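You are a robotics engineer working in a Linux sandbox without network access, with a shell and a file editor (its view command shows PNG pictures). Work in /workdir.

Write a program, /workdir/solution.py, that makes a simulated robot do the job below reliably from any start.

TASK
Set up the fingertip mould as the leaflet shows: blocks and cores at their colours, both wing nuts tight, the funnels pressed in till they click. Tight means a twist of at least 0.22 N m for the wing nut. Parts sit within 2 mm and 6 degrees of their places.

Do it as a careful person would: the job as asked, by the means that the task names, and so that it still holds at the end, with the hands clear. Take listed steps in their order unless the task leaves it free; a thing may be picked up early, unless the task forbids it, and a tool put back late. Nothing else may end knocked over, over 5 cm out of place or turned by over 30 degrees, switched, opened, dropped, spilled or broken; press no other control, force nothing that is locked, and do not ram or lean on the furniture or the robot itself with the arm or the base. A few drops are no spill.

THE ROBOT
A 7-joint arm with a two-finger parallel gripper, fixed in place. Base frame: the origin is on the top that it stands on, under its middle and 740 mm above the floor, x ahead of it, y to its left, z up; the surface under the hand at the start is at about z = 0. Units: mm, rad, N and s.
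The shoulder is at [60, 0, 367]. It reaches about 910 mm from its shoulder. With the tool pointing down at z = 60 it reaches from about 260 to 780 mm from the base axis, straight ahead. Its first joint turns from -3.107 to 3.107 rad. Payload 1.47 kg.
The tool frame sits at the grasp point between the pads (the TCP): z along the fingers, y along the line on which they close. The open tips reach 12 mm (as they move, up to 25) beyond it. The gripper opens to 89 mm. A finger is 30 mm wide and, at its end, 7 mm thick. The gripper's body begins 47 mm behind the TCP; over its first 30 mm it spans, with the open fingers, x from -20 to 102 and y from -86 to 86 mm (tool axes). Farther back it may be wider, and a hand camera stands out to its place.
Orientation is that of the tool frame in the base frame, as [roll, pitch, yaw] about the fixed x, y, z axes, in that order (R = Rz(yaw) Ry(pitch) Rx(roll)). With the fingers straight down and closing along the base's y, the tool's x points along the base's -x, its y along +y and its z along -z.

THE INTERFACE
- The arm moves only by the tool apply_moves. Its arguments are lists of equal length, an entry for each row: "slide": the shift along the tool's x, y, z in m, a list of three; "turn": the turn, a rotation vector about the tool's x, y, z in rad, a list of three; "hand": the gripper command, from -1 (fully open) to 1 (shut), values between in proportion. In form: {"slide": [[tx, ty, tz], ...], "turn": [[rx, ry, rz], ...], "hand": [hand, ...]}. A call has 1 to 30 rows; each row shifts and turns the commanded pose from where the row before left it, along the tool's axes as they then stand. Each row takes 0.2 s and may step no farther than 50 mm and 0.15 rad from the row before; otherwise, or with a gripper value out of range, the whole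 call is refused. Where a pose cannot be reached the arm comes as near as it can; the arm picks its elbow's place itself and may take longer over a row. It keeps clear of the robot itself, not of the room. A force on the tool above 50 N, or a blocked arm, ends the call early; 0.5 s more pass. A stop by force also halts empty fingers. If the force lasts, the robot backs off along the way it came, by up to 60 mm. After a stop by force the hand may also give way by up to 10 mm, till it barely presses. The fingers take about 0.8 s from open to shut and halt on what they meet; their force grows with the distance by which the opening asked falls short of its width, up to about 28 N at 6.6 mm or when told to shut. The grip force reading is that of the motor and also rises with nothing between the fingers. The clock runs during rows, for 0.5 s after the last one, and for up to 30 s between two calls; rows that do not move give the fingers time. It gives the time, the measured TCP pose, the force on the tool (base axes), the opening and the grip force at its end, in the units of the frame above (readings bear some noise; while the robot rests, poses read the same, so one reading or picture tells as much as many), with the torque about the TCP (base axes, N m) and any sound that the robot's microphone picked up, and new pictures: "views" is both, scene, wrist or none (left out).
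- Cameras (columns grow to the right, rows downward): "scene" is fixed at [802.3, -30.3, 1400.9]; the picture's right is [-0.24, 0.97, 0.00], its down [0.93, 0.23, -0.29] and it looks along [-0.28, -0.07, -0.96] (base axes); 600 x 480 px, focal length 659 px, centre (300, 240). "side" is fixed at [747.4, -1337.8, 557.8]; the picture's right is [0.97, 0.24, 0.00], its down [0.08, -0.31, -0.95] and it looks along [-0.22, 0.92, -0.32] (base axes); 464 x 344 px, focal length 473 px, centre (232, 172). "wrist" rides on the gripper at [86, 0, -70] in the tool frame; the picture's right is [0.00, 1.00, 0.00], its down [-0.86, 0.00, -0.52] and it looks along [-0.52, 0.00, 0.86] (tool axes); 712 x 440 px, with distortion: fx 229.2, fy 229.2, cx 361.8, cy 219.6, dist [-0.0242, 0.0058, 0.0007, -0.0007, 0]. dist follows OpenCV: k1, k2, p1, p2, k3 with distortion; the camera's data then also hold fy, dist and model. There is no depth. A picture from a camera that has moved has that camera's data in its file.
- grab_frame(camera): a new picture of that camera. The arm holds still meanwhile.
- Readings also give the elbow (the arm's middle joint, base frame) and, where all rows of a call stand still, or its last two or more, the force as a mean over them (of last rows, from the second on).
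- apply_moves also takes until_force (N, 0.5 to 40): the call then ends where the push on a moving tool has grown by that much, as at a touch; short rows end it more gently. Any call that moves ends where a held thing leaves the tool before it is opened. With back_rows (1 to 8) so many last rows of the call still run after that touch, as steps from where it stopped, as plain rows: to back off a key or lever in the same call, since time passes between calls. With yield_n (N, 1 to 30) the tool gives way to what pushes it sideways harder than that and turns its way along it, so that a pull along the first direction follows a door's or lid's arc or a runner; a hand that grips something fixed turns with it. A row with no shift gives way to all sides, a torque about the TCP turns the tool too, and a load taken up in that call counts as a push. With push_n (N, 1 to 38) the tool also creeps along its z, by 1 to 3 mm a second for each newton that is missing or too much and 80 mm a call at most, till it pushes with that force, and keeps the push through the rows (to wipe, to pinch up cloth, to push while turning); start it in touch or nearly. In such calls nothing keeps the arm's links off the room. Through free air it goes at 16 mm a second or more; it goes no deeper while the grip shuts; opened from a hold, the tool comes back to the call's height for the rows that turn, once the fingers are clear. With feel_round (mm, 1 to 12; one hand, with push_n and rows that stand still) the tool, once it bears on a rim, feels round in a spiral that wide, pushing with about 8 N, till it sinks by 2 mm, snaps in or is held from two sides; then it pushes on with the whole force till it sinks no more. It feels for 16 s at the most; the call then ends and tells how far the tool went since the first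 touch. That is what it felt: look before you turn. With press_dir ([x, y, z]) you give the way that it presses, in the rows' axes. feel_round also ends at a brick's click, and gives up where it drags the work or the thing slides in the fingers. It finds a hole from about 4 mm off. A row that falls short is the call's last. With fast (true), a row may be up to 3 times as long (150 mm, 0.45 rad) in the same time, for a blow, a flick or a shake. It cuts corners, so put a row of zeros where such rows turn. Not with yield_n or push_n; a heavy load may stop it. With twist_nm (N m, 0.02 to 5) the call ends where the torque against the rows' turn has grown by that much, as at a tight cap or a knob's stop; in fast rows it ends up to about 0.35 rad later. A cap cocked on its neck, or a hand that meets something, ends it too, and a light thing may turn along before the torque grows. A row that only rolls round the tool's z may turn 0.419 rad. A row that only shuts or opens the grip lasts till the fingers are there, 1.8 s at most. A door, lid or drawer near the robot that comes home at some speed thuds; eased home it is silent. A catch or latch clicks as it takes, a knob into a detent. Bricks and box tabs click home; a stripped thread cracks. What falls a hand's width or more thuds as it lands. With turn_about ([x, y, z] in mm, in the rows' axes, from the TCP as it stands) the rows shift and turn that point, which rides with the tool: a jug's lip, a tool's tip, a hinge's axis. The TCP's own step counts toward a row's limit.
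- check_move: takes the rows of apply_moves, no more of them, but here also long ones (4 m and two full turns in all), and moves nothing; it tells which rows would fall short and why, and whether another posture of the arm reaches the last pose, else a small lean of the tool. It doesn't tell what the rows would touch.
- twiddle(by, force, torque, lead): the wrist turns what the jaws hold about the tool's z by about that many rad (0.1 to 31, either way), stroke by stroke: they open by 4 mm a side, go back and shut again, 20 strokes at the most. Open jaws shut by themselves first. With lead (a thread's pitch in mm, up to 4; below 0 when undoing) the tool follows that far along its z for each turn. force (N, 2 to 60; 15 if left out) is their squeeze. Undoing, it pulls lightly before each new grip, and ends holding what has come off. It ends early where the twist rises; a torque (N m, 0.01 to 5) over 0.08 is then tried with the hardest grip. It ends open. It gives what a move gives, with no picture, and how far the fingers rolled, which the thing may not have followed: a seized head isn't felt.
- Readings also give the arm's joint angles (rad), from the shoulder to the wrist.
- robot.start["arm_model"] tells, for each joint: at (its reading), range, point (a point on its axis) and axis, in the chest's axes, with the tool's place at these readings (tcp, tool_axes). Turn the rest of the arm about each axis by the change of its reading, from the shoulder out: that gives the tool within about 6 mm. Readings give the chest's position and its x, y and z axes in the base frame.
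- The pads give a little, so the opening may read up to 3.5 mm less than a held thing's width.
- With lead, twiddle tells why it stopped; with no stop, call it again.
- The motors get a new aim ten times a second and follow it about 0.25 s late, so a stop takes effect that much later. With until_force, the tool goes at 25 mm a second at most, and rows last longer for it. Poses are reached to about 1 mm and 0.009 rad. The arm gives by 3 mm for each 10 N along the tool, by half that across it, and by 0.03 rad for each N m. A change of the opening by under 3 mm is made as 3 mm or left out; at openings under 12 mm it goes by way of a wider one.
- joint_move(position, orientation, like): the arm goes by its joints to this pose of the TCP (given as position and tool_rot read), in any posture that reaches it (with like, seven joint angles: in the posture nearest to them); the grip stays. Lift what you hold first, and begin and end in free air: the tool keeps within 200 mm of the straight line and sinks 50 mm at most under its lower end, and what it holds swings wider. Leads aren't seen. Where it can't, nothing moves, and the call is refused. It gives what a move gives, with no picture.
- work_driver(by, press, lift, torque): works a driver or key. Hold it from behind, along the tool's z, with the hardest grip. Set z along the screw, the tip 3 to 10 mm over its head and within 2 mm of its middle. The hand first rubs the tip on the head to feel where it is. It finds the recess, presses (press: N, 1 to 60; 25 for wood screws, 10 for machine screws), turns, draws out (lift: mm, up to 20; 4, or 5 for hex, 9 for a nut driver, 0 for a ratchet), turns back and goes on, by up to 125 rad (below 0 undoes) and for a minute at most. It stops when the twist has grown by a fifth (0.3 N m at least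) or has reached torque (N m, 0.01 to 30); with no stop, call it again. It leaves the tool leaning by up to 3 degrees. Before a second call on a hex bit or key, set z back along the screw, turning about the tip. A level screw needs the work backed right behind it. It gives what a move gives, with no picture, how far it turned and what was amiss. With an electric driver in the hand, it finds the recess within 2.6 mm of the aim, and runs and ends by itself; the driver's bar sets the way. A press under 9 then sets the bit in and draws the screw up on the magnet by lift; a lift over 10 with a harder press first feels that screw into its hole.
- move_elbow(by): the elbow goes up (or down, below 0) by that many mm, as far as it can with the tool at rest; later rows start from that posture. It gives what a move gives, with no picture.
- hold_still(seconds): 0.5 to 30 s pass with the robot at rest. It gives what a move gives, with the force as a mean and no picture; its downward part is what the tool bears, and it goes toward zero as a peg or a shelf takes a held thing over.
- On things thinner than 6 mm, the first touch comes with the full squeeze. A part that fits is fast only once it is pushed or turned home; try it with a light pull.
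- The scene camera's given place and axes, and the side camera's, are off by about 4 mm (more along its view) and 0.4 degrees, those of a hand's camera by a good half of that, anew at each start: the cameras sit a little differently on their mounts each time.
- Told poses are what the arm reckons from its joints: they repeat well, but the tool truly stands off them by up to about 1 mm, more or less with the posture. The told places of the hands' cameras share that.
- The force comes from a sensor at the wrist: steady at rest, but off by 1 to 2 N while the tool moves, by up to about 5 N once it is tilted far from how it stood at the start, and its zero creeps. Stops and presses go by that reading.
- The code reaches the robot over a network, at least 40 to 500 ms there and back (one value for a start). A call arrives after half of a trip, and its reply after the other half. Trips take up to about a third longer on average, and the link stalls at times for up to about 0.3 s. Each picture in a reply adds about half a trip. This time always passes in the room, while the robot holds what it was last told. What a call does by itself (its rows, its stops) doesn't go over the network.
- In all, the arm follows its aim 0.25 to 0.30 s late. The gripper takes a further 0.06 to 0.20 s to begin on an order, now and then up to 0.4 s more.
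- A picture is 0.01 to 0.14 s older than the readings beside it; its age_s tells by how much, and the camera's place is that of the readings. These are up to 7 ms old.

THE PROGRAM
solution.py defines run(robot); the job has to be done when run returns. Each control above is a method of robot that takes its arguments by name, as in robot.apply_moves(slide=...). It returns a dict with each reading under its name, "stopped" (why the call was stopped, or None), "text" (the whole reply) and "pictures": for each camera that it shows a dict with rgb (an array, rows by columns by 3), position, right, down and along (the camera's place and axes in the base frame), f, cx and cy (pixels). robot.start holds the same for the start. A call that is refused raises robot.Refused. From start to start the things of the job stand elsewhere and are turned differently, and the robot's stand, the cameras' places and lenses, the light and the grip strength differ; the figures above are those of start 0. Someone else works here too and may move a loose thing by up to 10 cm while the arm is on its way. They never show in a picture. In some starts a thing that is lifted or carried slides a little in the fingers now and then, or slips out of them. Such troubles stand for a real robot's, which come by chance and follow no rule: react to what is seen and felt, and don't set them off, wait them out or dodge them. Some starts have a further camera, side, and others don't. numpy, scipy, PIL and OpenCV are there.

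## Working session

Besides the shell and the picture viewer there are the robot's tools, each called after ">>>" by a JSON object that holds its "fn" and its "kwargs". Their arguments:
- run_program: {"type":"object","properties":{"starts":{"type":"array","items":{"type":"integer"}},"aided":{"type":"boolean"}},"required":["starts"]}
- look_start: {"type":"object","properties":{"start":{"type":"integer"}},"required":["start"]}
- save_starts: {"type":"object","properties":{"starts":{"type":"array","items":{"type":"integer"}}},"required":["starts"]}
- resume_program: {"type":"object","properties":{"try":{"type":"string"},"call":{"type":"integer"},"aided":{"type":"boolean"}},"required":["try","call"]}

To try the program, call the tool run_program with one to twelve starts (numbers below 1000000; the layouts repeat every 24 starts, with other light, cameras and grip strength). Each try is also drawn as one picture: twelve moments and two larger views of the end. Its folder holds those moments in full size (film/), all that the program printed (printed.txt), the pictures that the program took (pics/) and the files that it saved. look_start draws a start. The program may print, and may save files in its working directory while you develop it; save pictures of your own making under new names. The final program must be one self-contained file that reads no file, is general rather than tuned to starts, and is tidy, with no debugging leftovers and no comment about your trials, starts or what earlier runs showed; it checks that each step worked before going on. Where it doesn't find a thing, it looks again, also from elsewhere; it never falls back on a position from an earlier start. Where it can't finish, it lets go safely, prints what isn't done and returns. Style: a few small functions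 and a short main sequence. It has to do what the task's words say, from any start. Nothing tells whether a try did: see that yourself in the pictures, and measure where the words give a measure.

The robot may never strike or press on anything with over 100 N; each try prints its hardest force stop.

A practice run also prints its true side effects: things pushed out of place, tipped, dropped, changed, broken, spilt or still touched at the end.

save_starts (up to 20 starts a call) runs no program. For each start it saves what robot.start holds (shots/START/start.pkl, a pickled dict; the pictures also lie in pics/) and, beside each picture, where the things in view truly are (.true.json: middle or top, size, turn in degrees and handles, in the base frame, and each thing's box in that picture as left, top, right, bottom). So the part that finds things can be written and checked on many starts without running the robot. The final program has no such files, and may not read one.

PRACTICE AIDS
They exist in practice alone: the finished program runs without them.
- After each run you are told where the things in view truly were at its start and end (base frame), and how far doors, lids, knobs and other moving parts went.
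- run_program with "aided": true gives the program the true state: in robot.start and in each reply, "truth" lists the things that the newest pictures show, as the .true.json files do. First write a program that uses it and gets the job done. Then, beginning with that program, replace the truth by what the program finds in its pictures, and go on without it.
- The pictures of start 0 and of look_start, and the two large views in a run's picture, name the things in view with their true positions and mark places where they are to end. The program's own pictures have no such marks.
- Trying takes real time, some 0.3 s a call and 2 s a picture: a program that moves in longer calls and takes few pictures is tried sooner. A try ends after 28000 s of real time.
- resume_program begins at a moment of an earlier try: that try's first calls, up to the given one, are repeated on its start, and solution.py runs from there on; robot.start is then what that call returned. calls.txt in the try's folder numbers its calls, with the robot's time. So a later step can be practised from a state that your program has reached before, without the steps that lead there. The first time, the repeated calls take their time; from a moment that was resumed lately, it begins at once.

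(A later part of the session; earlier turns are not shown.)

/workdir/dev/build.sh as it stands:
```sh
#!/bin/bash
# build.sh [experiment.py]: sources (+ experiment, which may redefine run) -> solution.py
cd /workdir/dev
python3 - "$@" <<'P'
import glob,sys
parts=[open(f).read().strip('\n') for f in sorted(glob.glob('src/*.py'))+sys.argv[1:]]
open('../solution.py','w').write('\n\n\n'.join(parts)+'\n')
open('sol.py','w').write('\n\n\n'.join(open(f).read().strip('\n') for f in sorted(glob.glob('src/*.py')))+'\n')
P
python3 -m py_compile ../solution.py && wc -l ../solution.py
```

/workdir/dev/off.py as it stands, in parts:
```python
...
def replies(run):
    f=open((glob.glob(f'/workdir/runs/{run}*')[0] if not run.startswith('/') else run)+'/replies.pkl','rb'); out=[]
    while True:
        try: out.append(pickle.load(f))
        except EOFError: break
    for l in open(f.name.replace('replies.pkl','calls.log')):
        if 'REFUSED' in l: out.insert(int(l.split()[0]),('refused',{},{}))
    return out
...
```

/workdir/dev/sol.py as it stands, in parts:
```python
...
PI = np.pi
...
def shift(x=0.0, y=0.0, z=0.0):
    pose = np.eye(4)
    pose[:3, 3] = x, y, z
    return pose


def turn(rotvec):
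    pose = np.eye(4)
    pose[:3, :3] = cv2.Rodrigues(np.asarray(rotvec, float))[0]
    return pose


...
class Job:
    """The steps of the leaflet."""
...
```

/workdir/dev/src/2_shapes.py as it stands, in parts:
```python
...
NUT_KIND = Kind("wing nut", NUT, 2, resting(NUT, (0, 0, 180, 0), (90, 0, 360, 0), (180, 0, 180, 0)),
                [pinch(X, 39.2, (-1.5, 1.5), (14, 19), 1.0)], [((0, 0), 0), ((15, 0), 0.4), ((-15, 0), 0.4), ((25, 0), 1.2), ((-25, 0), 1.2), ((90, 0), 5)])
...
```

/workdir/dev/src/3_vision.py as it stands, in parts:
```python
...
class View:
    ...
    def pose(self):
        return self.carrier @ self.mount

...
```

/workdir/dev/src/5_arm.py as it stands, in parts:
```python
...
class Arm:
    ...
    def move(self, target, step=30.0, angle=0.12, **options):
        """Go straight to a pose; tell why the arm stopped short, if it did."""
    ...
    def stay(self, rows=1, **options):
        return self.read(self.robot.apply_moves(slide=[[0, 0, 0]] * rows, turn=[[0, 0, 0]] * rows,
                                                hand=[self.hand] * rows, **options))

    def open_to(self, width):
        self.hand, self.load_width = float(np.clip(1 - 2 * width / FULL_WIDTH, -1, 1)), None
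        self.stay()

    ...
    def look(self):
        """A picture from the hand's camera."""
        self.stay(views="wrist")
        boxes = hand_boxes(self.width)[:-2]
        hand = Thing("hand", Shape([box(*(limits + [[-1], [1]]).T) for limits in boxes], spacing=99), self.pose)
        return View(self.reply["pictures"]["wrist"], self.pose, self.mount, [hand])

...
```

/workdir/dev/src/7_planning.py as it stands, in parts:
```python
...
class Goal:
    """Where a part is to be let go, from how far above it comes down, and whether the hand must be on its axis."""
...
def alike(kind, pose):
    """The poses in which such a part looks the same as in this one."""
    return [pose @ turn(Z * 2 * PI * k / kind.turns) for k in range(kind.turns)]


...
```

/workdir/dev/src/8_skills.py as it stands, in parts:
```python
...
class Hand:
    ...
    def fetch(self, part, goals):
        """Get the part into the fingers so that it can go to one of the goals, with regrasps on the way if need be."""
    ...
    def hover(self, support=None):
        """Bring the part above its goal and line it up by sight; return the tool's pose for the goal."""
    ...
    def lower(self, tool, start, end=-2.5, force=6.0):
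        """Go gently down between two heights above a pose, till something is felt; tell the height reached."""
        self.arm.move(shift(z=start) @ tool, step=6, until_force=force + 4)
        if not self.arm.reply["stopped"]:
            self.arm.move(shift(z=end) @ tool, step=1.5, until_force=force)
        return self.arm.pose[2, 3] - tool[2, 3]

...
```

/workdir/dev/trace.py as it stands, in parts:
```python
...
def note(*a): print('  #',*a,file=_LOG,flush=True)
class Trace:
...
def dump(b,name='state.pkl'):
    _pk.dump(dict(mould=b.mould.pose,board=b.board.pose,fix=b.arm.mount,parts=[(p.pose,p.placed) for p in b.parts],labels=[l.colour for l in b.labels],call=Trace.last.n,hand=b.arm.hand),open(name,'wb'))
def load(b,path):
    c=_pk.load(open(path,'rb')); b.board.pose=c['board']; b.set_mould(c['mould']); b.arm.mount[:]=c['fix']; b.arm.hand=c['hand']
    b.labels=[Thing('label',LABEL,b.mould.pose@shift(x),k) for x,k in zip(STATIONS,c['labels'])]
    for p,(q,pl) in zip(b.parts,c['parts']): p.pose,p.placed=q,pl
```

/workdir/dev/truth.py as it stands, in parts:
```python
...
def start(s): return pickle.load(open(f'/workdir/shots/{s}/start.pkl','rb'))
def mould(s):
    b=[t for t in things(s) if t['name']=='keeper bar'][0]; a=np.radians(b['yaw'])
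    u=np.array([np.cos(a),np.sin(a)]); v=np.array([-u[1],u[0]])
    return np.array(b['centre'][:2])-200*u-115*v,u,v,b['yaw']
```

View /workdir/start0/pics/000_scene.png

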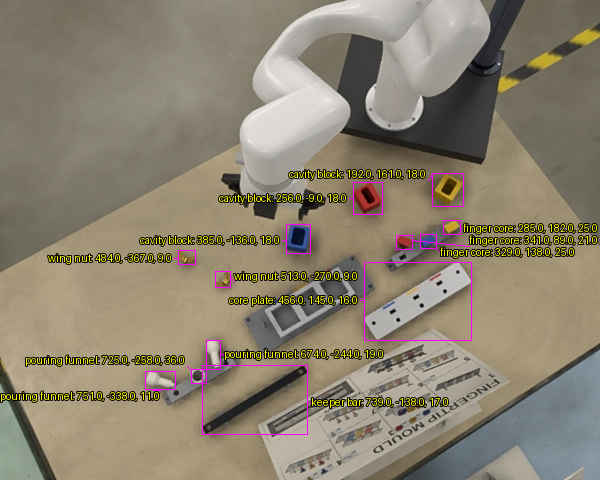

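```bash
cd /workdir/runs; grep -n "feel_round\|=====\|plan\|stopped in" 021_start8/calls.log | cut -c1-170;  grep -n "feel_round\|=====\|plan\|stopped in" 021_start9/calls.log | cut -c1-170; tail -32 021_start8/calls.log | cut -c1-200
```

```text
39:  # ===== red block
48:  # plan red block 2 cost 1.8 w50 open66.0 rel60.0 lean 0,0 tcp[ 0.    0.   40.08] 4.1s
70:41 apply until_force=8.0 n=5 d=[-0.0,0.0,6.5] h=1.0 -> [310.2,140.2,48.5] [0.1,-0.7,1.0] [0.07,0.09,0.02] 49.9 ["stopped in row 5: the force on the tool changed by as 
75:  # ===== yellow block
82:  # plan yellow block 2 cost 2.2 w50 open66.0 rel60.0 lean 0,0 tcp[ 0.    0.   40.08] 3.9s
104:65 apply until_force=8.0 n=5 d=[0.0,0.0,6.5] h=1.0 -> [310.2,80.4,47.4] [0.1,-0.3,0.7] [0.08,-0.02,0.01] 49.9 ["stopped in row 5: the force on the tool changed by as 
109:  # ===== blue block
116:  # plan blue block 2 None 1.0s
117:  # plan blue block 288 cost 1.0 w44 open60.0 rel54.0 lean -8,-8 tcp[ 0.    3.28 28.56] 0.9s
134:85 apply until_force=4.0 n=6 d=[1.1,0.0,8.4] h=1.0 -> [59.8,423.6,28.4] [0.5,-0.3,0.6] [0.05,0.04,-0.01] 44.0 ["stopped in row 6: the force on the tool changed by as 
142:  # plan blue block 2 cost 2.8 w50 open66.0 rel60.0 lean 0,0 tcp[ 0.    0.   40.08] 3.6s
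164:107 apply until_force=8.0 n=5 d=[0.0,-0.0,6.5] h=1.0 -> [309.7,20.3,47.9] [0.0,-0.5,1.2] [0.02,0.02,0.0] 49.9 ["stopped in row 5: the force on the tool changed by as 
169:  # ===== core plate
175:  # plan core plate 1 cost 1.8 w54 open70.0 rel64.0 lean 15,15 tcp[-7.08  0.   14.97] 1.5s
196:129 apply until_force=8.0 n=5 d=[-1.7,0.0,6.3] h=1.0 -> [309.7,86.8,59.1] [0.2,-0.4,-2.3] [0.09,0.03,-0.02] 53.6 ["stopped in row 5: the force on the tool changed by 
201:  # ===== red core
207:  # plan red core 2 cost 2.9 w30 open46.0 rel40.0 lean 0,0 tcp[ 0.    0.   56.13] 5.2s
231:154 apply until_force=6.0 n=6 d=[0.0,0.0,8.0] h=1.0 -> [302.7,140.2,107.2] [0.5,-0.1,0.7] [0.02,0.1,0.02] 30.1 ["stopped in row 5: the force on the tool changed by as
232:155 apply push_n=9 feel_round=3 press_dir=[0.0,0.0,1.0] n=3 d=[0,0,0] h=1.0 -> [303.1,140.6,78.0] [0.8,-0.3,0.1] [0.03,0.12,0.01] 30.1 ['mean force: [-0.09, -0.59, 3.
239:  # ===== yellow core
245:  # plan yellow core 2 cost 1.8 w30 open46.0 rel40.0 lean -8,-7 tcp[ 0.    0.84 57.71] 4.0s
267:180 apply until_force=8.0 n=5 d=[0.8,-0.0,6.4] h=1.0 -> [304.2,80.4,79.8] [0.9,0.0,1.0] [0.01,0.07,0.01] 30.1 ["stopped in row 5: the force on the tool changed by as 
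272:  # ===== blue core
279:  # plan blue core 2 cost 2.1 w30 open46.0 rel40.0 lean -7,-7 tcp[ 0.   -0.84 57.71] 4.8s
302:205 apply until_force=8.0 n=5 d=[0.8,-0.0,6.4] h=1.0 -> [304.6,20.6,79.5] [0.1,-0.1,0.5] [0.03,0.03,0.0] 30.1 ["stopped in row 5: the force on the tool changed by as 
307:  # ===== keeper bar
314:  # plan keeper bar 2 cost 3.9 w18 open34.0 rel28.0 lean 45,45 tcp[32.85  0.   20.88] 5.6s
337:229 apply until_force=8.0 n=5 d=[-4.6,0.0,4.6] h=1.0 -> [302.3,111.9,85.1] [0.1,0.1,0.6] [0.03,0.04,-0.03] 17.9 ["stopped in row 5: the force on the tool changed by a
39:  # ===== red block
47:  # plan red block 2 cost 1.8 w50 open66.0 rel60.0 lean 0,0 tcp[ 0.    0.   40.08] 3.6s
69:41 apply until_force=8.0 n=5 d=[0.1,0.0,6.5] h=1.0 -> [310.2,141.4,52.9] [-1.0,-0.5,1.3] [0.06,-0.14,-0.01] 50.0 ["stopped in row 5: the force on the tool changed by a
74:  # ===== yellow block
82:  # plan yellow block 2 cost 2.2 w50 open66.0 rel60.0 lean 0,0 tcp[ 0.    0.   40.08] 4.8s
102:63 apply until_force=6.0 n=6 d=[0.0,0.0,8.0] h=1.0 -> [309.2,80.6,67.0] [-0.2,-0.4,-0.9] [0.01,-0.05,0.0] 50.0 ["stopped in row 4: the force on the tool changed by as
103:64 apply push_n=9 feel_round=3 press_dir=[0.0,0.0,1.0] n=3 d=[0,0,0] h=1.0 -> [309.1,80.1,52.0] [8.5,-12.5,5.3] [-0.24,-0.07,-0.19] 50.0 ['mean force: [-0.01, -0.46, 
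105:66 apply until_force=8.0 n=3 d=[-0.0,0.1,3.4] h=1.0 -> [309.1,80.1,51.9] [-0.5,-0.4,-1.5] [0.06,-0.06,0.0] 50.0 ["stopped in row 3: the force on the tool changed by a
110:  # ===== blue block
116:  # plan blue block 2 None 1.7s
117:  # plan blue block 288 cost 1.7 w44 open60.0 rel54.0 lean -23,-22 tcp[  0.   -15.71  30.79] 3.6s
132:  # plan blue block 2 None 1.3s
133:  # plan blue block 288 cost 3.3 w44 open54.0 rel54.0 lean 45,45 tcp[  0.   -22.91  30.6 ] 2.9s
154:100 apply until_force=4.0 n=6 d=[-6.0,0.0,6.0] h=1.0 -> [169.0,420.4,31.0] [-0.6,0.1,0.6] [0.03,-0.07,0.09] 43.9 ["stopped in row 6: the force on the tool changed by 
162:  # plan blue block 2 cost 2.8 w50 open66.0 rel60.0 lean 0,0 tcp[ 0.    0.   40.08] 4.3s
182:120 apply until_force=6.0 n=6 d=[-0.1,-0.0,8.0] h=1.0 -> [310.9,20.1,66.5] [-0.9,-0.4,-0.2] [0.0,-0.06,0.02] 50.0 ["stopped in row 5: the force on the tool changed by
183:121 apply push_n=9 feel_round=3 press_dir=[-0.01,-0.01,1.0] n=3 d=[0,0,0] h=1.0 -> [309.8,19.5,50.9] [-0.9,0.0,0.1] [-0.03,-0.08,-0.01] 50.0 ['mean force: [-1.43, -0.
185:123 apply until_force=8.0 n=2 d=[-0.0,-0.0,2.9] h=1.0 -> [310.0,19.6,50.9] [-0.9,-0.2,-1.3] [0.01,-0.12,0.0] 50.0 ["stopped in row 2: the force on the tool changed by
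190:  # ===== core plate
197:  # plan core plate 1 cost 1.8 w54 open70.0 rel64.0 lean 7,8 tcp[-5.33  0.   13.82] 1.4s
219:146 apply until_force=8.0 n=5 d=[-0.9,0.0,6.4] h=1.0 -> [310.0,86.1,58.0] [-0.6,0.0,-2.3] [0.02,-0.09,0.02] 53.7 ["stopped in row 5: the force on the tool changed by 
224:  # ===== red core
232:  # plan red core 2 cost 1.2 w30 open46.0 rel40.0 lean 0,0 tcp[ 0.    0.   56.13] 3.8s
260:  # ===== yellow core
267:  # plan yellow core 2 cost 1.8 w30 open46.0 rel40.0 lean -7,-7 tcp[ 0.   -0.84 57.71] 4.1s
288:193 apply until_force=8.0 n=5 d=[0.8,-0.0,6.4] h=1.0 -> [304.7,80.5,79.9] [-0.8,-0.1,0.6] [0.01,-0.11,0.0] 29.9 ["stopped in row 5: the force on the tool changed by a
293:  # ===== blue core
299:  # plan blue core 2 cost 2.0 w30 open46.0 rel40.0 lean -7,-7 tcp[ 0.   -0.84 57.71] 4.9s
320:215 apply until_force=6.0 n=6 d=[1.0,-0.0,7.9] h=1.0 -> [304.6,21.0,108.1] [-0.6,-0.4,-0.3] [0.04,-0.09,0.0] 29.9 ["stopped in row 6: the force on the tool changed by
321:216 apply push_n=9 feel_round=3 press_dir=[0.13,-0.0,0.99] n=3 d=[0,0,0] h=1.0 -> [304.5,19.2,79.3] [-0.7,0.7,0.1] [0.03,-0.06,0.0] 29.9 ['mean force: [-1.65, -0.79, 
323:218 apply until_force=8.0 n=2 d=[0.3,0.0,2.4] h=1.0 -> [304.3,19.3,79.1] [-1.0,0.7,0.0] [0.02,-0.04,-0.01] 29.9 ["stopped in row 2: the force on the tool changed by a
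328:  # ===== keeper bar
335:  # plan keeper bar 2 cost 4.0 w18 open34.0 rel28.0 lean 45,45 tcp[32.5   0.   20.53] 5.4s
356:240 apply until_force=8.0 n=5 d=[-4.6,-0.0,4.6] h=1.0 -> [303.0,47.6,84.4] [-0.7,-0.1,0.5] [0.04,0.01,-0.02] 18.0 ["stopped in row 5: the force on the tool changed by
211 joint  -> [425.8,-135.7,211.4] [0.5,0.3,0.2] [-0.06,0.08,0.0] 40.0 
212 apply n=1 d=[0,0,0] h=0.1 -> [425.6,-135.7,211.3] [0.5,0.4,0.2] [-0.06,0.09,0.01] 40.0 ['mean force: [0.52, 0.31, 0.2]']
  # locate keeper bar (array([ 424.94, -119.99,   17.  ]), 0)
  # fit funnel 0.67 [ 0.06 -0.03 -0.13] [ 0.04 -0.05 -0.19]
  # plan keeper bar 2 cost 3.9 w18 open34.0 rel28.0 lean 45,45 tcp[32.85  0.   20.88] 5.6s
213 apply n=1 d=[0,0,0] h=0.24 -> [425.7,-135.7,211.3] [0.6,0.3,0.3] [-0.04,0.09,0.01] 33.9 ['mean force: [0.55, 0.27, 0.23]']
214 joint  -> [425.3,-195.4,75.4] [1.3,0.1,0.9] [-0.08,0.13,0.14] 33.9 
215 apply n=1 d=[0,0,0] h=0.24 -> [425.3,-195.1,75.5] [1.2,-0.1,0.7] [-0.04,0.14,0.14] 33.9 ['mean force: [1.25, -0.05, 0.8]']
  # fit keeper bar 0.97 [ 0.23  0.5  -0.02] [-0.11  0.01  0.04]
216 apply n=1 d=[0.4,0.3,20.4] h=0.24 -> [425.4,-180.5,61.5] [1.0,0.2,0.8] [-0.06,0.14,0.14] 33.9 
217 apply until_force=6 n=5 d=[-0.0,0.0,40.0] h=0.24 -> [424.9,-151.6,32.8] [1.2,-0.1,0.9] [-0.08,0.13,0.14] 33.9 
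218 apply n=1 d=[0,0,0] h=1.0 -> [425.0,-151.8,33.0] [1.7,-0.2,1.0] [-0.06,0.15,0.15] 17.9 ['mean force: [1.38, -0.22, 1.05]']
219 apply n=1 d=[0,0,0] h=1.0 -> [424.9,-151.8,33.0] [1.4,-0.1,1.3] [-0.07,0.15,0.17] 17.9 ['mean force: [1.54, -0.18, 1.17]']
  # fit keeper bar 0.97 [-0.37  0.06 -0.17] [ 0.06 -0.19 -0.06]
  # fit keeper bar 0.96 [-1.06  0.06 -0.9 ] [ 0.07  0.22 -0.05]
220 apply until_force=20 n=5 d=[31.8,-0.0,-31.8] h=1.0 -> [425.0,-152.2,78.1] [1.3,-0.1,-0.4] [-0.09,0.13,0.15] 17.9 
221 joint  -> [452.6,-7.0,274.1] [0.3,0.0,-0.8] [0.02,0.01,-0.01] 17.9 
222 joint  -> [243.0,360.1,234.9] [0.7,-0.2,-1.0] [0.06,0.12,-0.01] 17.9 
223 joint  -> [302.6,112.7,124.5] [0.2,-0.1,-0.9] [0.07,0.03,-0.03] 17.9 
224 apply n=1 d=[0,0,0] h=1.0 -> [302.7,112.7,124.4] [0.3,-0.1,-0.8] [0.07,0.02,-0.02] 17.9 ['mean force: [0.29, -0.21, -0.81]']
  # fit keeper bar 0.98 [-0.02  0.03 -0.  ] [-0. -0.  0.]
  # fit keeper bar 0.97 [-0.7   0.03 -0.45] [0.   0.42 0.02]
  # fit mould 0.7 [-0.32 -0.85 -0.42] [ 0.    0.   -0.02]
225 apply n=1 d=[-5.3,0.3,6.6] h=1.0 -> [302.5,112.3,116.5] [0.4,-0.2,-0.9] [0.09,0.03,-0.05] 17.9 
226 apply until_force=10.0 n=1 d=[-3.5,0.0,3.5] h=1.0 -> [302.3,111.9,111.0] [0.2,-0.1,-0.9] [0.07,0.01,-0.01] 17.9 
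227 apply until_force=6.0 n=6 d=[-5.7,0.0,5.7] h=1.0 -> [302.5,112.2,103.5] [0.0,-0.1,-1.0] [0.06,-0.01,0.02] 17.9 
228 apply until_force=12.0 n=3 d=[-11.3,0.0,11.3] h=1.0 -> [302.4,112.0,87.6] [0.0,-0.3,-0.8] [0.09,-0.02,0.01] 17.9 
229 apply until_force=8.0 n=5 d=[-4.6,0.0,4.6] h=1.0 -> [302.3,111.9,85.1] [0.1,0.1,0.6] [0.03,0.04,-0.03] 17.9 ["stopped in row 5: the force on the tool changed by as much as was asked; the commanded
230 apply n=1 d=[0,0,0] h=0.37 -> [302.3,111.9,85.1] [0.3,-0.1,0.2] [0.02,0.03,-0.03] 28.5 ['mean force: [0.26, -0.05, 0.26]']
231 apply n=4 d=[0.0,0.0,-60.0] h=0.37 -> [302.5,155.2,127.4] [0.1,-0.4,0.0] [0.05,0.02,-0.01] 28.5 
232 apply n=1 d=[0,0,0] h=0.37 -> [302.1,154.3,127.5] [0.2,-0.3,0.1] [0.04,0.01,-0.01] 28.5 ['mean force: [0.19, -0.3, 0.16]']
  # fit keeper bar 0.95 [-0.    1.33 -0.06] [ 0.11 -0.    0.15]
```

```bash
cd /workdir/dev; cat t2.py t3.py truth.py; python3 - <<'P'
from off import *
import truth
R=replies('021_start8')
for t in R[-1][2]['truth']: print(t)
P
```

```text
from off import *
import time, sol
from multiprocessing import Pool
cv2.setNumThreads(1)
def one(s):
    b,V=survey(s); T=truth.things(s); o,u,vv,yaw=truth.mould(s); d=b.mould.pose[:3,3]-[*o,0]; t0=time.time()
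    b.read_labels(V); b.find_leaflet(V); M={}
    loc=sol.locate
    def spy(p,*a):
        sol.DEBUG.clear(); r=loc(p,*a); M[p]=sol.DEBUG[-1]; return r
    sol.locate=spy; b.take_stock(V); sol.locate=loc
    out=f'{s}:'+''.join(l.colour[0] for l in b.labels)
    for p in b.parts:
        m=M.get(p,0)
        if p.pose is None: out+=f' [{p.name} NONE {m:.2f}]'; continue
        C=np.array([t['centre'] for t in T if p.name.split()[-1] in t['name']])+d
        e=norm(C-p.middle).min(); out+=f' {p.name.split()[-1][:2]}{e:.0f}/{np.degrees(np.arccos(p.pose[2,2])):.0f}/{m:.1f}'+('!!' if e>3.5 else '')
    print(out,round(time.time()-t0),flush=True)
    return s,([p.pose for p in b.parts],b.board.pose)
if __name__=='__main__':
    S=[int(a) for a in sys.argv[1:]] or range(24)
    R=dict(Pool(2).map(one,S,1))
    if len(R)==24: pickle.dump(R,open('found.pkl','wb'))
"kinematic dry run of the whole job"
from off import *
import time, sol
from multiprocessing import Pool
cv2.setNumThreads(1)
F=pickle.load(open('found.pkl','rb')); CAL=pickle.load(open('cals.pkl','rb'))
def bench(s):
    a=Arm.__new__(Arm); a.kinematics=Kinematics(truth.start(s)); b=Bench(a); b.board.pose=F[s][1]; b.set_mould(CAL[s]['mould'])
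    for p,q in zip(b.parts,F[s][0]): p.pose=q
    return b
def ang(t): return np.degrees(np.arccos(-t[2,2]))*(1 if t[2,0]>0 else -1)
def one(s):
    b=bench(s); M=b.mould.pose; out=f'{s}:'; t0=time.time()
    jobs=[(p,shift(x,0,8),36,(0,)) for p,x in zip(b.blocks,STATIONS)]+[(b.plate,shift(0,0,44),62,(0,))]+[(p,shift(x,-7,21),48,(0,5,10)) for p,x in zip(b.cores,STATIONS)]
    jobs+=[(b.bar,shift(0,-7,63),44,(0,))]+[(p,shift(x,-7,86),20,(0,)) for p,x in zip(b.nuts,STUDS)]+[(p,shift(x,14,45),25,(0,)) for p,x in zip(b.funnels,STATIONS)]
    for p,at,rise,drops in jobs:
        if p.pose is None: continue
        out+=f' |{p.kind.name.split()[-1][:2]}'
        goals=[Goal(g,rise-d,0.2*d,p.kind is NUT_KIND) for d in drops for g in alike(p.kind,M@at@shift(z=d))]
        for k in range(4):
            level_roll(p); sp=b.space(p); pl=plan_transfer(p,goals,sp); tag=''
            if pl is None or (pl.cost>9 and k==0):
                st=plan_transfer(p,staging_goals(p,sp,b.mould),sp)
                if st is not None and (pl is None or st.cost<pl.cost): pl=st; tag='s'
            if pl is None: out+=' FAIL'; break
            out+=f' {tag}{pl.cost:.1f}'+(f'({ang(p.pose@pl.grasp):.0f},{ang(pl.goal.pose@pl.grasp):.0f})' if max(abs(ang(p.pose@pl.grasp)),abs(ang(pl.goal.pose@pl.grasp)))>5 else '')
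            p.pose=pl.goal.pose
            if not tag: break
            p.pose=shift(z=-p.cloud[:,2].min())@p.pose
        p.pose=M@at
    print(out,round(time.time()-t0),flush=True)
if __name__=='__main__': Pool(2).map(one,[int(a) for a in sys.argv[1:]] or range(24),1)
import pickle, json, glob, numpy as np
def things(s):
    T={}
    for f in glob.glob(f'/workdir/shots/{s}/pics/*.true.json'):
        for t in json.load(open(f))['things']: T[(t['name'],tuple(t['centre']))]=t
    return list(T.values())
def start(s): return pickle.load(open(f'/workdir/shots/{s}/start.pkl','rb'))
def mould(s):
    b=[t for t in things(s) if t['name']=='keeper bar'][0]; a=np.radians(b['yaw'])
    u=np.array([np.cos(a),np.sin(a)]); v=np.array([-u[1],u[0]])
    return np.array(b['centre'][:2])-200*u-115*v,u,v,b['yaw']
{'name': 'cavity block', 'centre': [310.0, 140.0, 26.0], 'size': [44.0, 50.0, 36.0], 'yaw': -90.0, 'tilt': 0, 'foot_top_z': [8.0, 44.0]}
{'name': 'finger core', 'centre': [304.0, 141.0, 43.0], 'size': [30.0, 18.0, 42.0], 'yaw': 90.0, 'tilt': 0, 'foot_top_z': [22.0, 64.0]}
{'name': 'cavity block', 'centre': [310.0, 80.0, 26.0], 'size': [44.0, 50.0, 36.0], 'yaw': 90.0, 'tilt': 0, 'foot_top_z': [8.0, 44.0]}
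{'name': 'finger core', 'centre': [304.0, 80.0, 43.0], 'size': [30.0, 18.0, 42.0], 'yaw': -90.0, 'tilt': 0, 'foot_top_z': [22.0, 64.0]}
{'name': 'cavity block', 'centre': [310.0, 20.0, 26.0], 'size': [44.0, 50.0, 36.0], 'yaw': -90.0, 'tilt': 0, 'foot_top_z': [8.0, 44.0]}
{'name': 'finger core', 'centre': [304.0, 21.0, 43.0], 'size': [30.0, 18.0, 42.0], 'yaw': 90.0, 'tilt': 0, 'foot_top_z': [22.0, 64.0]}
{'name': 'core plate', 'centre': [311.0, 80.0, 48.0], 'size': [244.0, 54.0, 8.0], 'yaw': -90.0, 'tilt': 0, 'foot_top_z': [44.0, 52.0]}
{'name': 'keeper bar', 'centre': [303.0, 80.0, 69.0], 'size': [240.0, 18.0, 10.0], 'yaw': 90.0, 'tilt': 0, 'foot_top_z': [64.0, 74.0]}
{'name': 'wing nut', 'centre': [181.0, -40.0, 9.0], 'size': [40.0, 17.0, 22.0], 'yaw': 114.0, 'tilt': 90, 'foot_top_z': [0.0, 17.0]}
{'name': 'wing nut', 'centre': [166.0, -159.0, 9.0], 'size': [40.0, 17.0, 22.0], 'yaw': 56.0, 'tilt': 90, 'foot_top_z': [0.0, 17.0]}
{'name': 'pouring funnel', 'centre': [290.0, -159.0, 11.0], 'size': [27.0, 27.0, 57.0], 'yaw': 178.0, 'tilt': 81, 'foot_top_z': [-11.0, 34.0]}
{'name': 'pouring funnel', 'centre': [387.0, -217.0, 11.0], 'size': [27.0, 27.0, 57.0], 'yaw': -21.0, 'tilt': 81, 'foot_top_z': [-9.0, 31.0]}
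{'name': 'pouring funnel', 'centre': [436.0, -329.0, 11.0], 'size': [27.0, 27.0, 57.0], 'yaw': -150.0, 'tilt': 81, 'foot_top_z': [-12.0, 34.0]}
{'name': 'leaflet', 'centre': [581.0, 70.0, 133.0], 'size': [420.0, 193.0, 265.0], 'yaw': -91.0, 'tilt': 0, 'foot_top_z': [0.0, 265.0]}
```

```bash
cd /workdir/dev; cat > e5.py <<'P'
def run(robot):
    robot=Trace(robot); j=Job(robot); b=j.bench; arm,hand=j.arm,j.hand
    load(b,'/workdir/runs/021_start8/s8.pkl')
    b.bar.pose=b.mould.pose@shift(0,-7,64)
    nut=b.nuts[0]
    hand.fetch(nut,[Goal(p,20,0,True) for k in range(6) for p in alike(NUT_KIND,b.mould.pose@shift(108,-7,86)@turn(Z*k*PI/6))])
    tool=hand.hover(b.mould)
    dump(b,'n0.pkl'); _pk.dump((hand.held,hand.plan.width,tool),open('held.pkl','wb'))
    h=hand.lower(tool,6,-12,force=4)
    note('height',h)
    arm.look()
P
./build.sh trace.py e5.py; python3 -c "
import pickle;s=pickle.load(open('/workdir/shots/8/start.pkl','rb'));print(s['arm_model']['range'])"
```

```text
1426 ../solution.py
[[-3.05433, 3.05433], [-2.02458, 2.05949], [-3.05433, 3.05433], [-0.05236, 3.15905], [-3.05433, 3.05433], [-1.65806, 3.10669], [-3.05433, 3.05433]]
```

>>> {"fn": "resume_program", "kwargs": {"try": "021_start8", "call": 232, "aided": true}}

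```text
refused: call: 1 to 231 in that try
```

>>> {"fn": "resume_program", "kwargs": {"try": "021_start8", "call": 231, "aided": true}}

```text
start 8: the program ran to its end; ended at 502 s after 45 calls; force stops 0; side effects: ft nut1 is still touched; picture: runs/022_start8/film.png
truly, at the start (base frame, mm): cavity block middle [235.0, 360.0, 18.0], turned -86.0 degrees; finger core middle [206.0, 143.0, 21.0], turned 106.0 degrees; cavity block middle [179.0, 443.0, 18.0], turned -60.0 degrees; finger core middle [369.0, 462.0, 21.0], turned 20.0 degrees; cavity block middle [52.0, 251.0, 18.0], turned 20.0 degrees; finger core middle [217.0, 260.0, 21.0], turned 71.0 degrees; core plate middle [425.0, 280.0, 16.0], turned -90.0 degrees; keeper bar middle [425.0, -120.0, 17.0], turned -90.0 degrees; wing nut middle [181.0, -40.0, 9.0], turned 114.0 degrees; wing nut middle [166.0, -159.0, 9.0], turned 56.0 degrees; pouring funnel middle [290.0, -159.0, 11.0], turned 178.0 degrees; pouring funnel middle [387.0, -217.0, 11.0], turned -21.0 degrees; pouring funnel middle [436.0, -329.0, 11.0], turned -150.0 degrees
truly, at the end (base frame, mm): cavity block middle [310.0, 140.0, 26.0], turned -90.0 degrees; finger core middle [304.0, 141.0, 43.0], turned 90.0 degrees; cavity block middle [310.0, 80.0, 26.0], turned 90.0 degrees; finger core middle [304.0, 81.0, 43.0], turned -90.0 degrees; cavity block middle [310.0, 20.0, 26.0], turned -90.0 degrees; finger core middle [304.0, 21.0, 43.0], turned 90.0 degrees; core plate middle [310.0, 80.0, 48.0], turned -90.0 degrees; keeper bar middle [303.0, 80.0, 69.0], turned 90.0 degrees; wing nut middle [303.0, -28.0, 92.0], turned 120.0 degrees; wing nut middle [166.0, -159.0, 9.0], turned 56.0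 degrees; pouring funnel middle [290.0, -159.0, 11.0], turned 178.0 degrees; pouring funnel middle [387.0, -217.0, 11.0], turned -21.0 degrees; pouring funnel middle [436.0, -329.0, 11.0], turned -150.0 degrees; leaflet middle [581.0, 70.0, 133.0], turned -91.0 degrees
```

```bash
cd /workdir/runs; cut -c1-220 022_start8/calls.log; cat 022_start8/printed.txt; ls 022_start8 022_start8/film
```

```text
1 joint  -> [302.1,154.4,170.0] [-0.1,-0.1,0.1] [0.03,-0.02,0.01] 28.5 
2 joint  -> [217.5,-5.0,134.0] [0.1,-0.4,0.3] [0.07,-0.03,-0.04] 28.5 
3 joint  -> [257.1,-39.5,170.1] [0.4,-0.1,0.1] [0.02,0.05,0.0] 28.5 
4 joint  -> [257.5,-39.5,94.4] [0.5,0.0,0.2] [0.01,0.07,-0.01] 28.5 
5 apply n=1 d=[0,0,0] h=0.37 -> [257.4,-39.5,94.5] [0.7,-0.2,0.2] [0.04,0.09,-0.01] 28.5 ['mean force: [0.58, -0.05, 0.18]']
6 joint  -> [218.6,-106.3,95.2] [0.9,0.3,0.3] [-0.08,0.14,0.06] 28.5 
7 apply n=1 d=[0,0,0] h=0.37 -> [219.0,-106.0,94.9] [0.9,-0.2,0.5] [0.01,0.14,0.04] 28.5 ['mean force: [0.9, -0.14, 0.37]']
  # locate wing nut (array([181.01, -39.92,   8.3 ]), 90)
  # plan wing nut 12 None 0.0s
  # plan wing nut 576 cost 6.4 w39.2 open55.2 rel49.2 lean 38,-28 tcp[ 0.   22.29 21.  ] 5.0s
8 apply n=1 d=[0,0,0] h=-0.24 -> [218.9,-106.0,94.8] [1.0,-0.1,0.3] [0.01,0.16,0.05] 55.2 ['mean force: [0.97, -0.13, 0.32]']
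9 joint  -> [223.1,-20.4,130.5] [0.5,-0.3,0.0] [0.04,0.06,-0.04] 55.2 
10 joint  -> [223.3,-20.5,78.2] [0.6,-0.1,0.1] [0.03,0.06,-0.02] 55.2 
11 apply n=1 d=[0,0,0] h=-0.24 -> [223.1,-20.5,78.3] [0.4,-0.2,0.0] [0.02,0.03,-0.02] 55.2 ['mean force: [0.37, -0.22, 0.11]']
  # fit wing nut 0.92 [-0.41  0.09  0.05] [-0.02  0.05 -0.18]
12 apply n=1 d=[0.3,0.1,20.2] h=-0.24 -> [211.6,-25.8,62.1] [0.4,-0.2,0.2] [0.05,0.04,-0.03] 55.2 
13 apply until_force=6 n=6 d=[0.0,0.0,40.0] h=-0.24 -> [189.8,-35.7,30.8] [0.5,0.0,0.3] [0.01,0.03,0.0] 55.2 
14 apply n=1 d=[0,0,0] h=1.0 -> [189.5,-36.0,30.7] [0.5,0.0,0.4] [0.03,0.03,-0.02] 39.7 ['mean force: [0.52, -0.03, 0.47]']
15 apply n=1 d=[0,0,0] h=1.0 -> [189.5,-36.0,30.7] [0.5,0.0,0.5] [0.03,0.03,-0.01] 39.7 ['mean force: [0.6, -0.01, 0.43]']
  # fit wing nut 0.78 [-0.14  0.21  0.05] [ 0.03  0.77 -0.15]
  # fit wing nut 0.85 [-2.04  0.02  1.39] [ 0.07 -1.21 -0.03]
16 apply until_force=20 n=5 d=[27.4,-0.0,-35.7] h=1.0 -> [189.5,-36.1,75.7] [0.2,0.0,-0.1] [0.01,0.01,-0.02] 39.7 
17 joint  -> [310.1,60.3,235.0] [0.0,-0.1,-0.1] [0.0,-0.02,-0.01] 39.7 
18 joint  -> [207.4,414.5,57.6] [0.4,0.4,0.1] [-0.02,0.05,-0.01] 39.7 
19 apply n=1 d=[0,0,0] h=1.0 -> [207.4,414.2,57.5] [0.4,-0.1,-0.3] [0.02,0.04,-0.03] 39.7 ['mean force: [0.4, -0.1, -0.21]']
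  # fit wing nut 0.82 [ 0.02 -0.01 -0.03] [-0. -0.  0.]
  # fit wing nut 0.84 [ 0.6   0.02 -0.84] [-0.11 -1.35  0.08]
20 apply until_force=8.0 n=4 d=[8.8,-0.0,16.9] h=1.0 -> [208.1,414.6,37.7] [0.2,0.0,-0.3] [0.0,0.02,-0.01] 39.7 
21 apply until_force=4.0 n=6 d=[3.9,0.0,7.5] h=1.0 -> [207.6,414.3,31.4] [0.0,-0.3,0.5] [0.0,0.01,0.0] 39.7 ["stopped in row 6: the force on the tool changed by as much as was asked; the commanded pose now lies on the ro
22 apply n=1 d=[0,0,0] h=-0.11 -> [207.6,414.3,31.4] [0.1,-0.1,0.2] [0.02,0.0,-0.01] 49.6 ['mean force: [0.18, -0.15, 0.25]']
23 apply n=4 d=[-0.0,0.0,-60.0] h=-0.11 -> [221.8,437.6,84.8] [0.2,0.1,-0.2] [-0.01,0.02,-0.01] 49.6 
24 joint  -> [179.5,366.5,115.4] [0.7,0.0,-0.1] [-0.01,0.1,0.01] 49.6 
25 apply n=1 d=[0,0,0] h=-0.11 -> [179.5,366.3,115.1] [0.6,0.0,-0.3] [-0.01,0.09,0.02] 49.6 ['mean force: [0.62, -0.03, -0.16]']
26 joint  -> [179.4,434.8,114.7] [0.7,0.1,-0.1] [-0.03,0.12,0.01] 49.6 
27 apply n=1 d=[0,0,0] h=-0.11 -> [179.4,434.8,114.9] [0.9,0.2,0.0] [-0.04,0.14,0.0] 49.6 ['mean force: [0.75, 0.19, -0.03]']
  # locate wing nut (array([203.72, 407.44,  10.9 ]), 0)
  # plan wing nut 12 cost 2.0 w39.2 open55.2 rel49.2 lean 0,0 tcp[ 0.    0.   26.93] 1.9s
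28 apply n=1 d=[0,0,0] h=-0.24 -> [179.4,434.8,114.8] [0.8,0.1,0.0] [-0.01,0.12,0.01] 55.7 ['mean force: [0.77, 0.15, -0.05]']
29 joint  -> [203.9,407.1,86.7] [0.6,0.1,0.1] [-0.02,0.1,0.0] 55.7 
30 apply n=1 d=[0,0,0] h=-0.24 -> [203.9,407.3,86.8] [0.5,0.1,0.1] [-0.02,0.09,0.0] 55.7 ['mean force: [0.61, 0.08, 0.14]']
  # fit wing nut 0.97 [ 0.62 -0.05  0.  ] [-0.17  0.13 -0.  ]
31 apply n=1 d=[0.3,0.6,20.0] h=-0.24 -> [204.8,407.2,67.0] [0.8,-0.2,0.1] [0.03,0.13,0.0] 55.7 
32 apply until_force=6 n=6 d=[0.0,-0.0,40.0] h=-0.24 -> [204.8,407.2,26.1] [0.5,0.0,0.2] [0.0,0.08,0.0] 55.7 
33 apply n=1 d=[0,0,0] h=1.0 -> [204.7,407.4,26.6] [0.5,-0.2,-0.1] [0.02,0.07,0.0] 39.2 ['mean force: [0.56, -0.11, 0.04]']
34 apply n=1 d=[0,0,0] h=1.0 -> [204.5,407.4,26.6] [0.5,0.0,-0.1] [0.0,0.07,0.0] 39.2 ['mean force: [0.48, -0.09, -0.15]']
  # fit wing nut 0.83 [-0.35  0.01  0.1 ] [-0.05 -0.29  0.03]
  # fit wing nut 0.84 [-0.67  0.02  0.44] [-0.13 -0.54  0.11]
35 apply until_force=20 n=5 d=[-0.0,-0.0,-45.0] h=1.0 -> [204.3,406.7,71.7] [0.5,-0.1,-0.3] [0.02,0.08,0.0] 39.2 
36 joint_move  REFUSED it found no way there; nothing moved [ 1.42  0.1  -0.33  2.42 -0.6  -0.19 -0.61] from [1.208, 0.415, 0.019, 2.377, -0.01, 0.351, 0.204]
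37 joint  -> [257.9,480.0,172.6] [0.9,-0.2,0.0] [0.01,0.13,0.07] 39.2 
38 joint  -> [258.6,525.2,293.3] [1.4,-0.4,0.3] [-0.01,0.17,0.16] 39.2 
39 joint  -> [485.6,246.2,196.2] [1.2,-0.1,0.2] [-0.01,0.18,0.1] 39.2 
40 joint  -> [455.1,-40.6,236.0] [1.1,-0.1,0.0] [0.01,0.16,0.04] 39.2 
41 joint  -> [302.8,-27.8,132.5] [0.6,-0.1,-0.3] [0.01,0.08,0.0] 39.2 
42 apply n=1 d=[0,0,0] h=1.0 -> [303.1,-27.8,132.6] [0.6,-0.2,-0.3] [0.03,0.09,0.0] 39.2 ['mean force: [0.56, -0.17, -0.28]']
  # fit wing nut 0.82 [-0.03  0.04 -0.02] [-0.  0.  0.]
  # fit wing nut 0.82 [-0.27  0.07  0.2 ] [-0.02  0.79  0.09]
  # fit mould 0.95 [-0.06  0.28 -0.3 ] [0.   0.01 0.09]
43 apply until_force=8 n=3 d=[-0.2,0.2,14.3] h=1.0 -> [302.5,-27.6,117.8] [0.8,0.1,-0.2] [-0.02,0.12,0.01] 39.2 
44 apply until_force=4 n=13 d=[0.0,0.0,18.0] h=1.0 -> [303.0,-27.8,108.0] [0.7,-0.1,0.5] [-0.04,0.08,0.0] 39.2 ["stopped in row 10: the force on the tool changed by as much as was asked; the commanded pose now lies on th
  # height -4.435025145996093
45 apply n=1 d=[0,0,0] h=1.0 -> [303.0,-27.8,108.0] [0.8,0.1,0.2] [-0.03,0.09,0.0] 39.2 ['mean force: [0.69, -0.03, 0.36]']
022_start8:
calls.log
calls.txt
film
film.png
fits.pkl
held.pkl
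n0.pkl
pics
printed.txt
replies.pkl
solution.py

022_start8/film:
00_0s.png
01_34s.png
02_68s.png
03_91s.png
04_117s.png
05_145s.png
06_173s.png
07_220s.png
08_276s.png
09_350s.png
10_414s.png
11_502s.png
```

View /workdir/runs/022_start8/film.png

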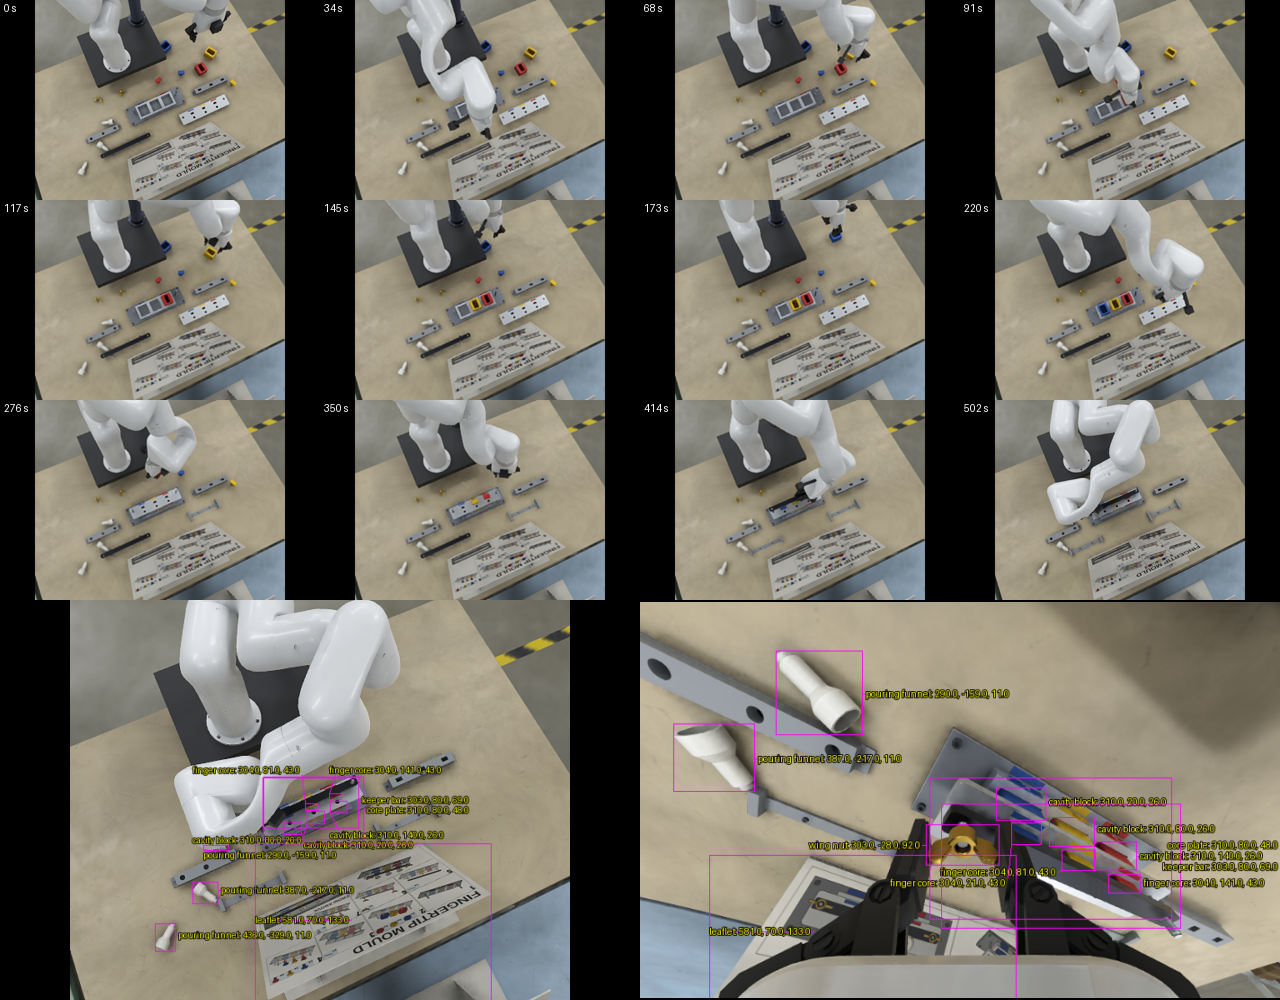

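```bash
cd /workdir/dev; tail -3 ../runs/022_start8/calls.txt; cat > e5.py <<'P'
def tr(arm,name):
    arm.stay(views='wrist')
    for t in arm.reply['truth']:
        if name in t['name']: note(t['centre'],t['yaw'],t['tilt'],t['foot_top_z'],arm.joints[6])
def run(robot):
    robot=Trace(robot); j=Job(robot); b=j.bench; arm,hand=j.arm,j.hand
    load(b,'/workdir/runs/022_start8/n0.pkl')
    for k in range(6):
        arm.open_to(50)
        tr(arm,'nut')
        if arm.joints[6]>-0.3: arm.move(arm.aim@turn(-Z*PI),angle=0.4)
        arm.open_to(0)
        tr(arm,'nut')
        arm.move(arm.aim@turn(Z*PI),angle=0.3,twist_nm=0.3)
        tr(arm,'nut')
P
./build.sh trace.py e5.py
```

```text
273 498.9 s apply_moves
274 501.5 s apply_moves
275 502.3 s apply_moves
1430 ../solution.py
```

>>> {"fn": "resume_program", "kwargs": {"try": "022_start8", "call": 275, "aided": true}}

```text
start 8: the program ran to its end; ended at 566 s after 41 calls; force stops 0; side effects: ft nut1 is still touched; picture: runs/023_start8/film.png
truly, at the start (base frame, mm): cavity block middle [235.0, 360.0, 18.0], turned -86.0 degrees; finger core middle [206.0, 143.0, 21.0], turned 106.0 degrees; cavity block middle [179.0, 443.0, 18.0], turned -60.0 degrees; finger core middle [369.0, 462.0, 21.0], turned 20.0 degrees; cavity block middle [52.0, 251.0, 18.0], turned 20.0 degrees; finger core middle [217.0, 260.0, 21.0], turned 71.0 degrees; core plate middle [425.0, 280.0, 16.0], turned -90.0 degrees; keeper bar middle [425.0, -120.0, 17.0], turned -90.0 degrees; wing nut middle [181.0, -40.0, 9.0], turned 114.0 degrees; wing nut middle [166.0, -159.0, 9.0], turned 56.0 degrees; pouring funnel middle [290.0, -159.0, 11.0], turned 178.0 degrees; pouring funnel middle [387.0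, -217.0, 11.0], turned -21.0 degrees; pouring funnel middle [436.0, -329.0, 11.0], turned -150.0 degrees
truly, at the end (base frame, mm): cavity block middle [310.0, 140.0, 26.0], turned -90.0 degrees; finger core middle [304.0, 141.0, 43.0], turned 90.0 degrees; cavity block middle [310.0, 80.0, 26.0], turned 90.0 degrees; finger core middle [304.0, 81.0, 43.0], turned -90.0 degrees; cavity block middle [310.0, 20.0, 26.0], turned -90.0 degrees; finger core middle [304.0, 21.0, 43.0], turned 90.0 degrees; core plate middle [310.0, 80.0, 48.0], turned -90.0 degrees; keeper bar middle [303.0, 80.0, 69.0], turned 90.0 degrees; wing nut middle [303.0, -28.0, 88.0], turned 119.0 degrees; wing nut middle [166.0, -159.0, 9.0], turned 56.0 degrees; pouring funnel middle [290.0, -159.0, 11.0], turned 178.0 degrees; pouring funnel middle [387.0, -217.0, 11.0], turned -21.0 degrees; pouring funnel middle [436.0, -329.0, 11.0], turned -150.0 degrees; leaflet middle [581.0, 70.0, 133.0], turned -91.0 degrees
```

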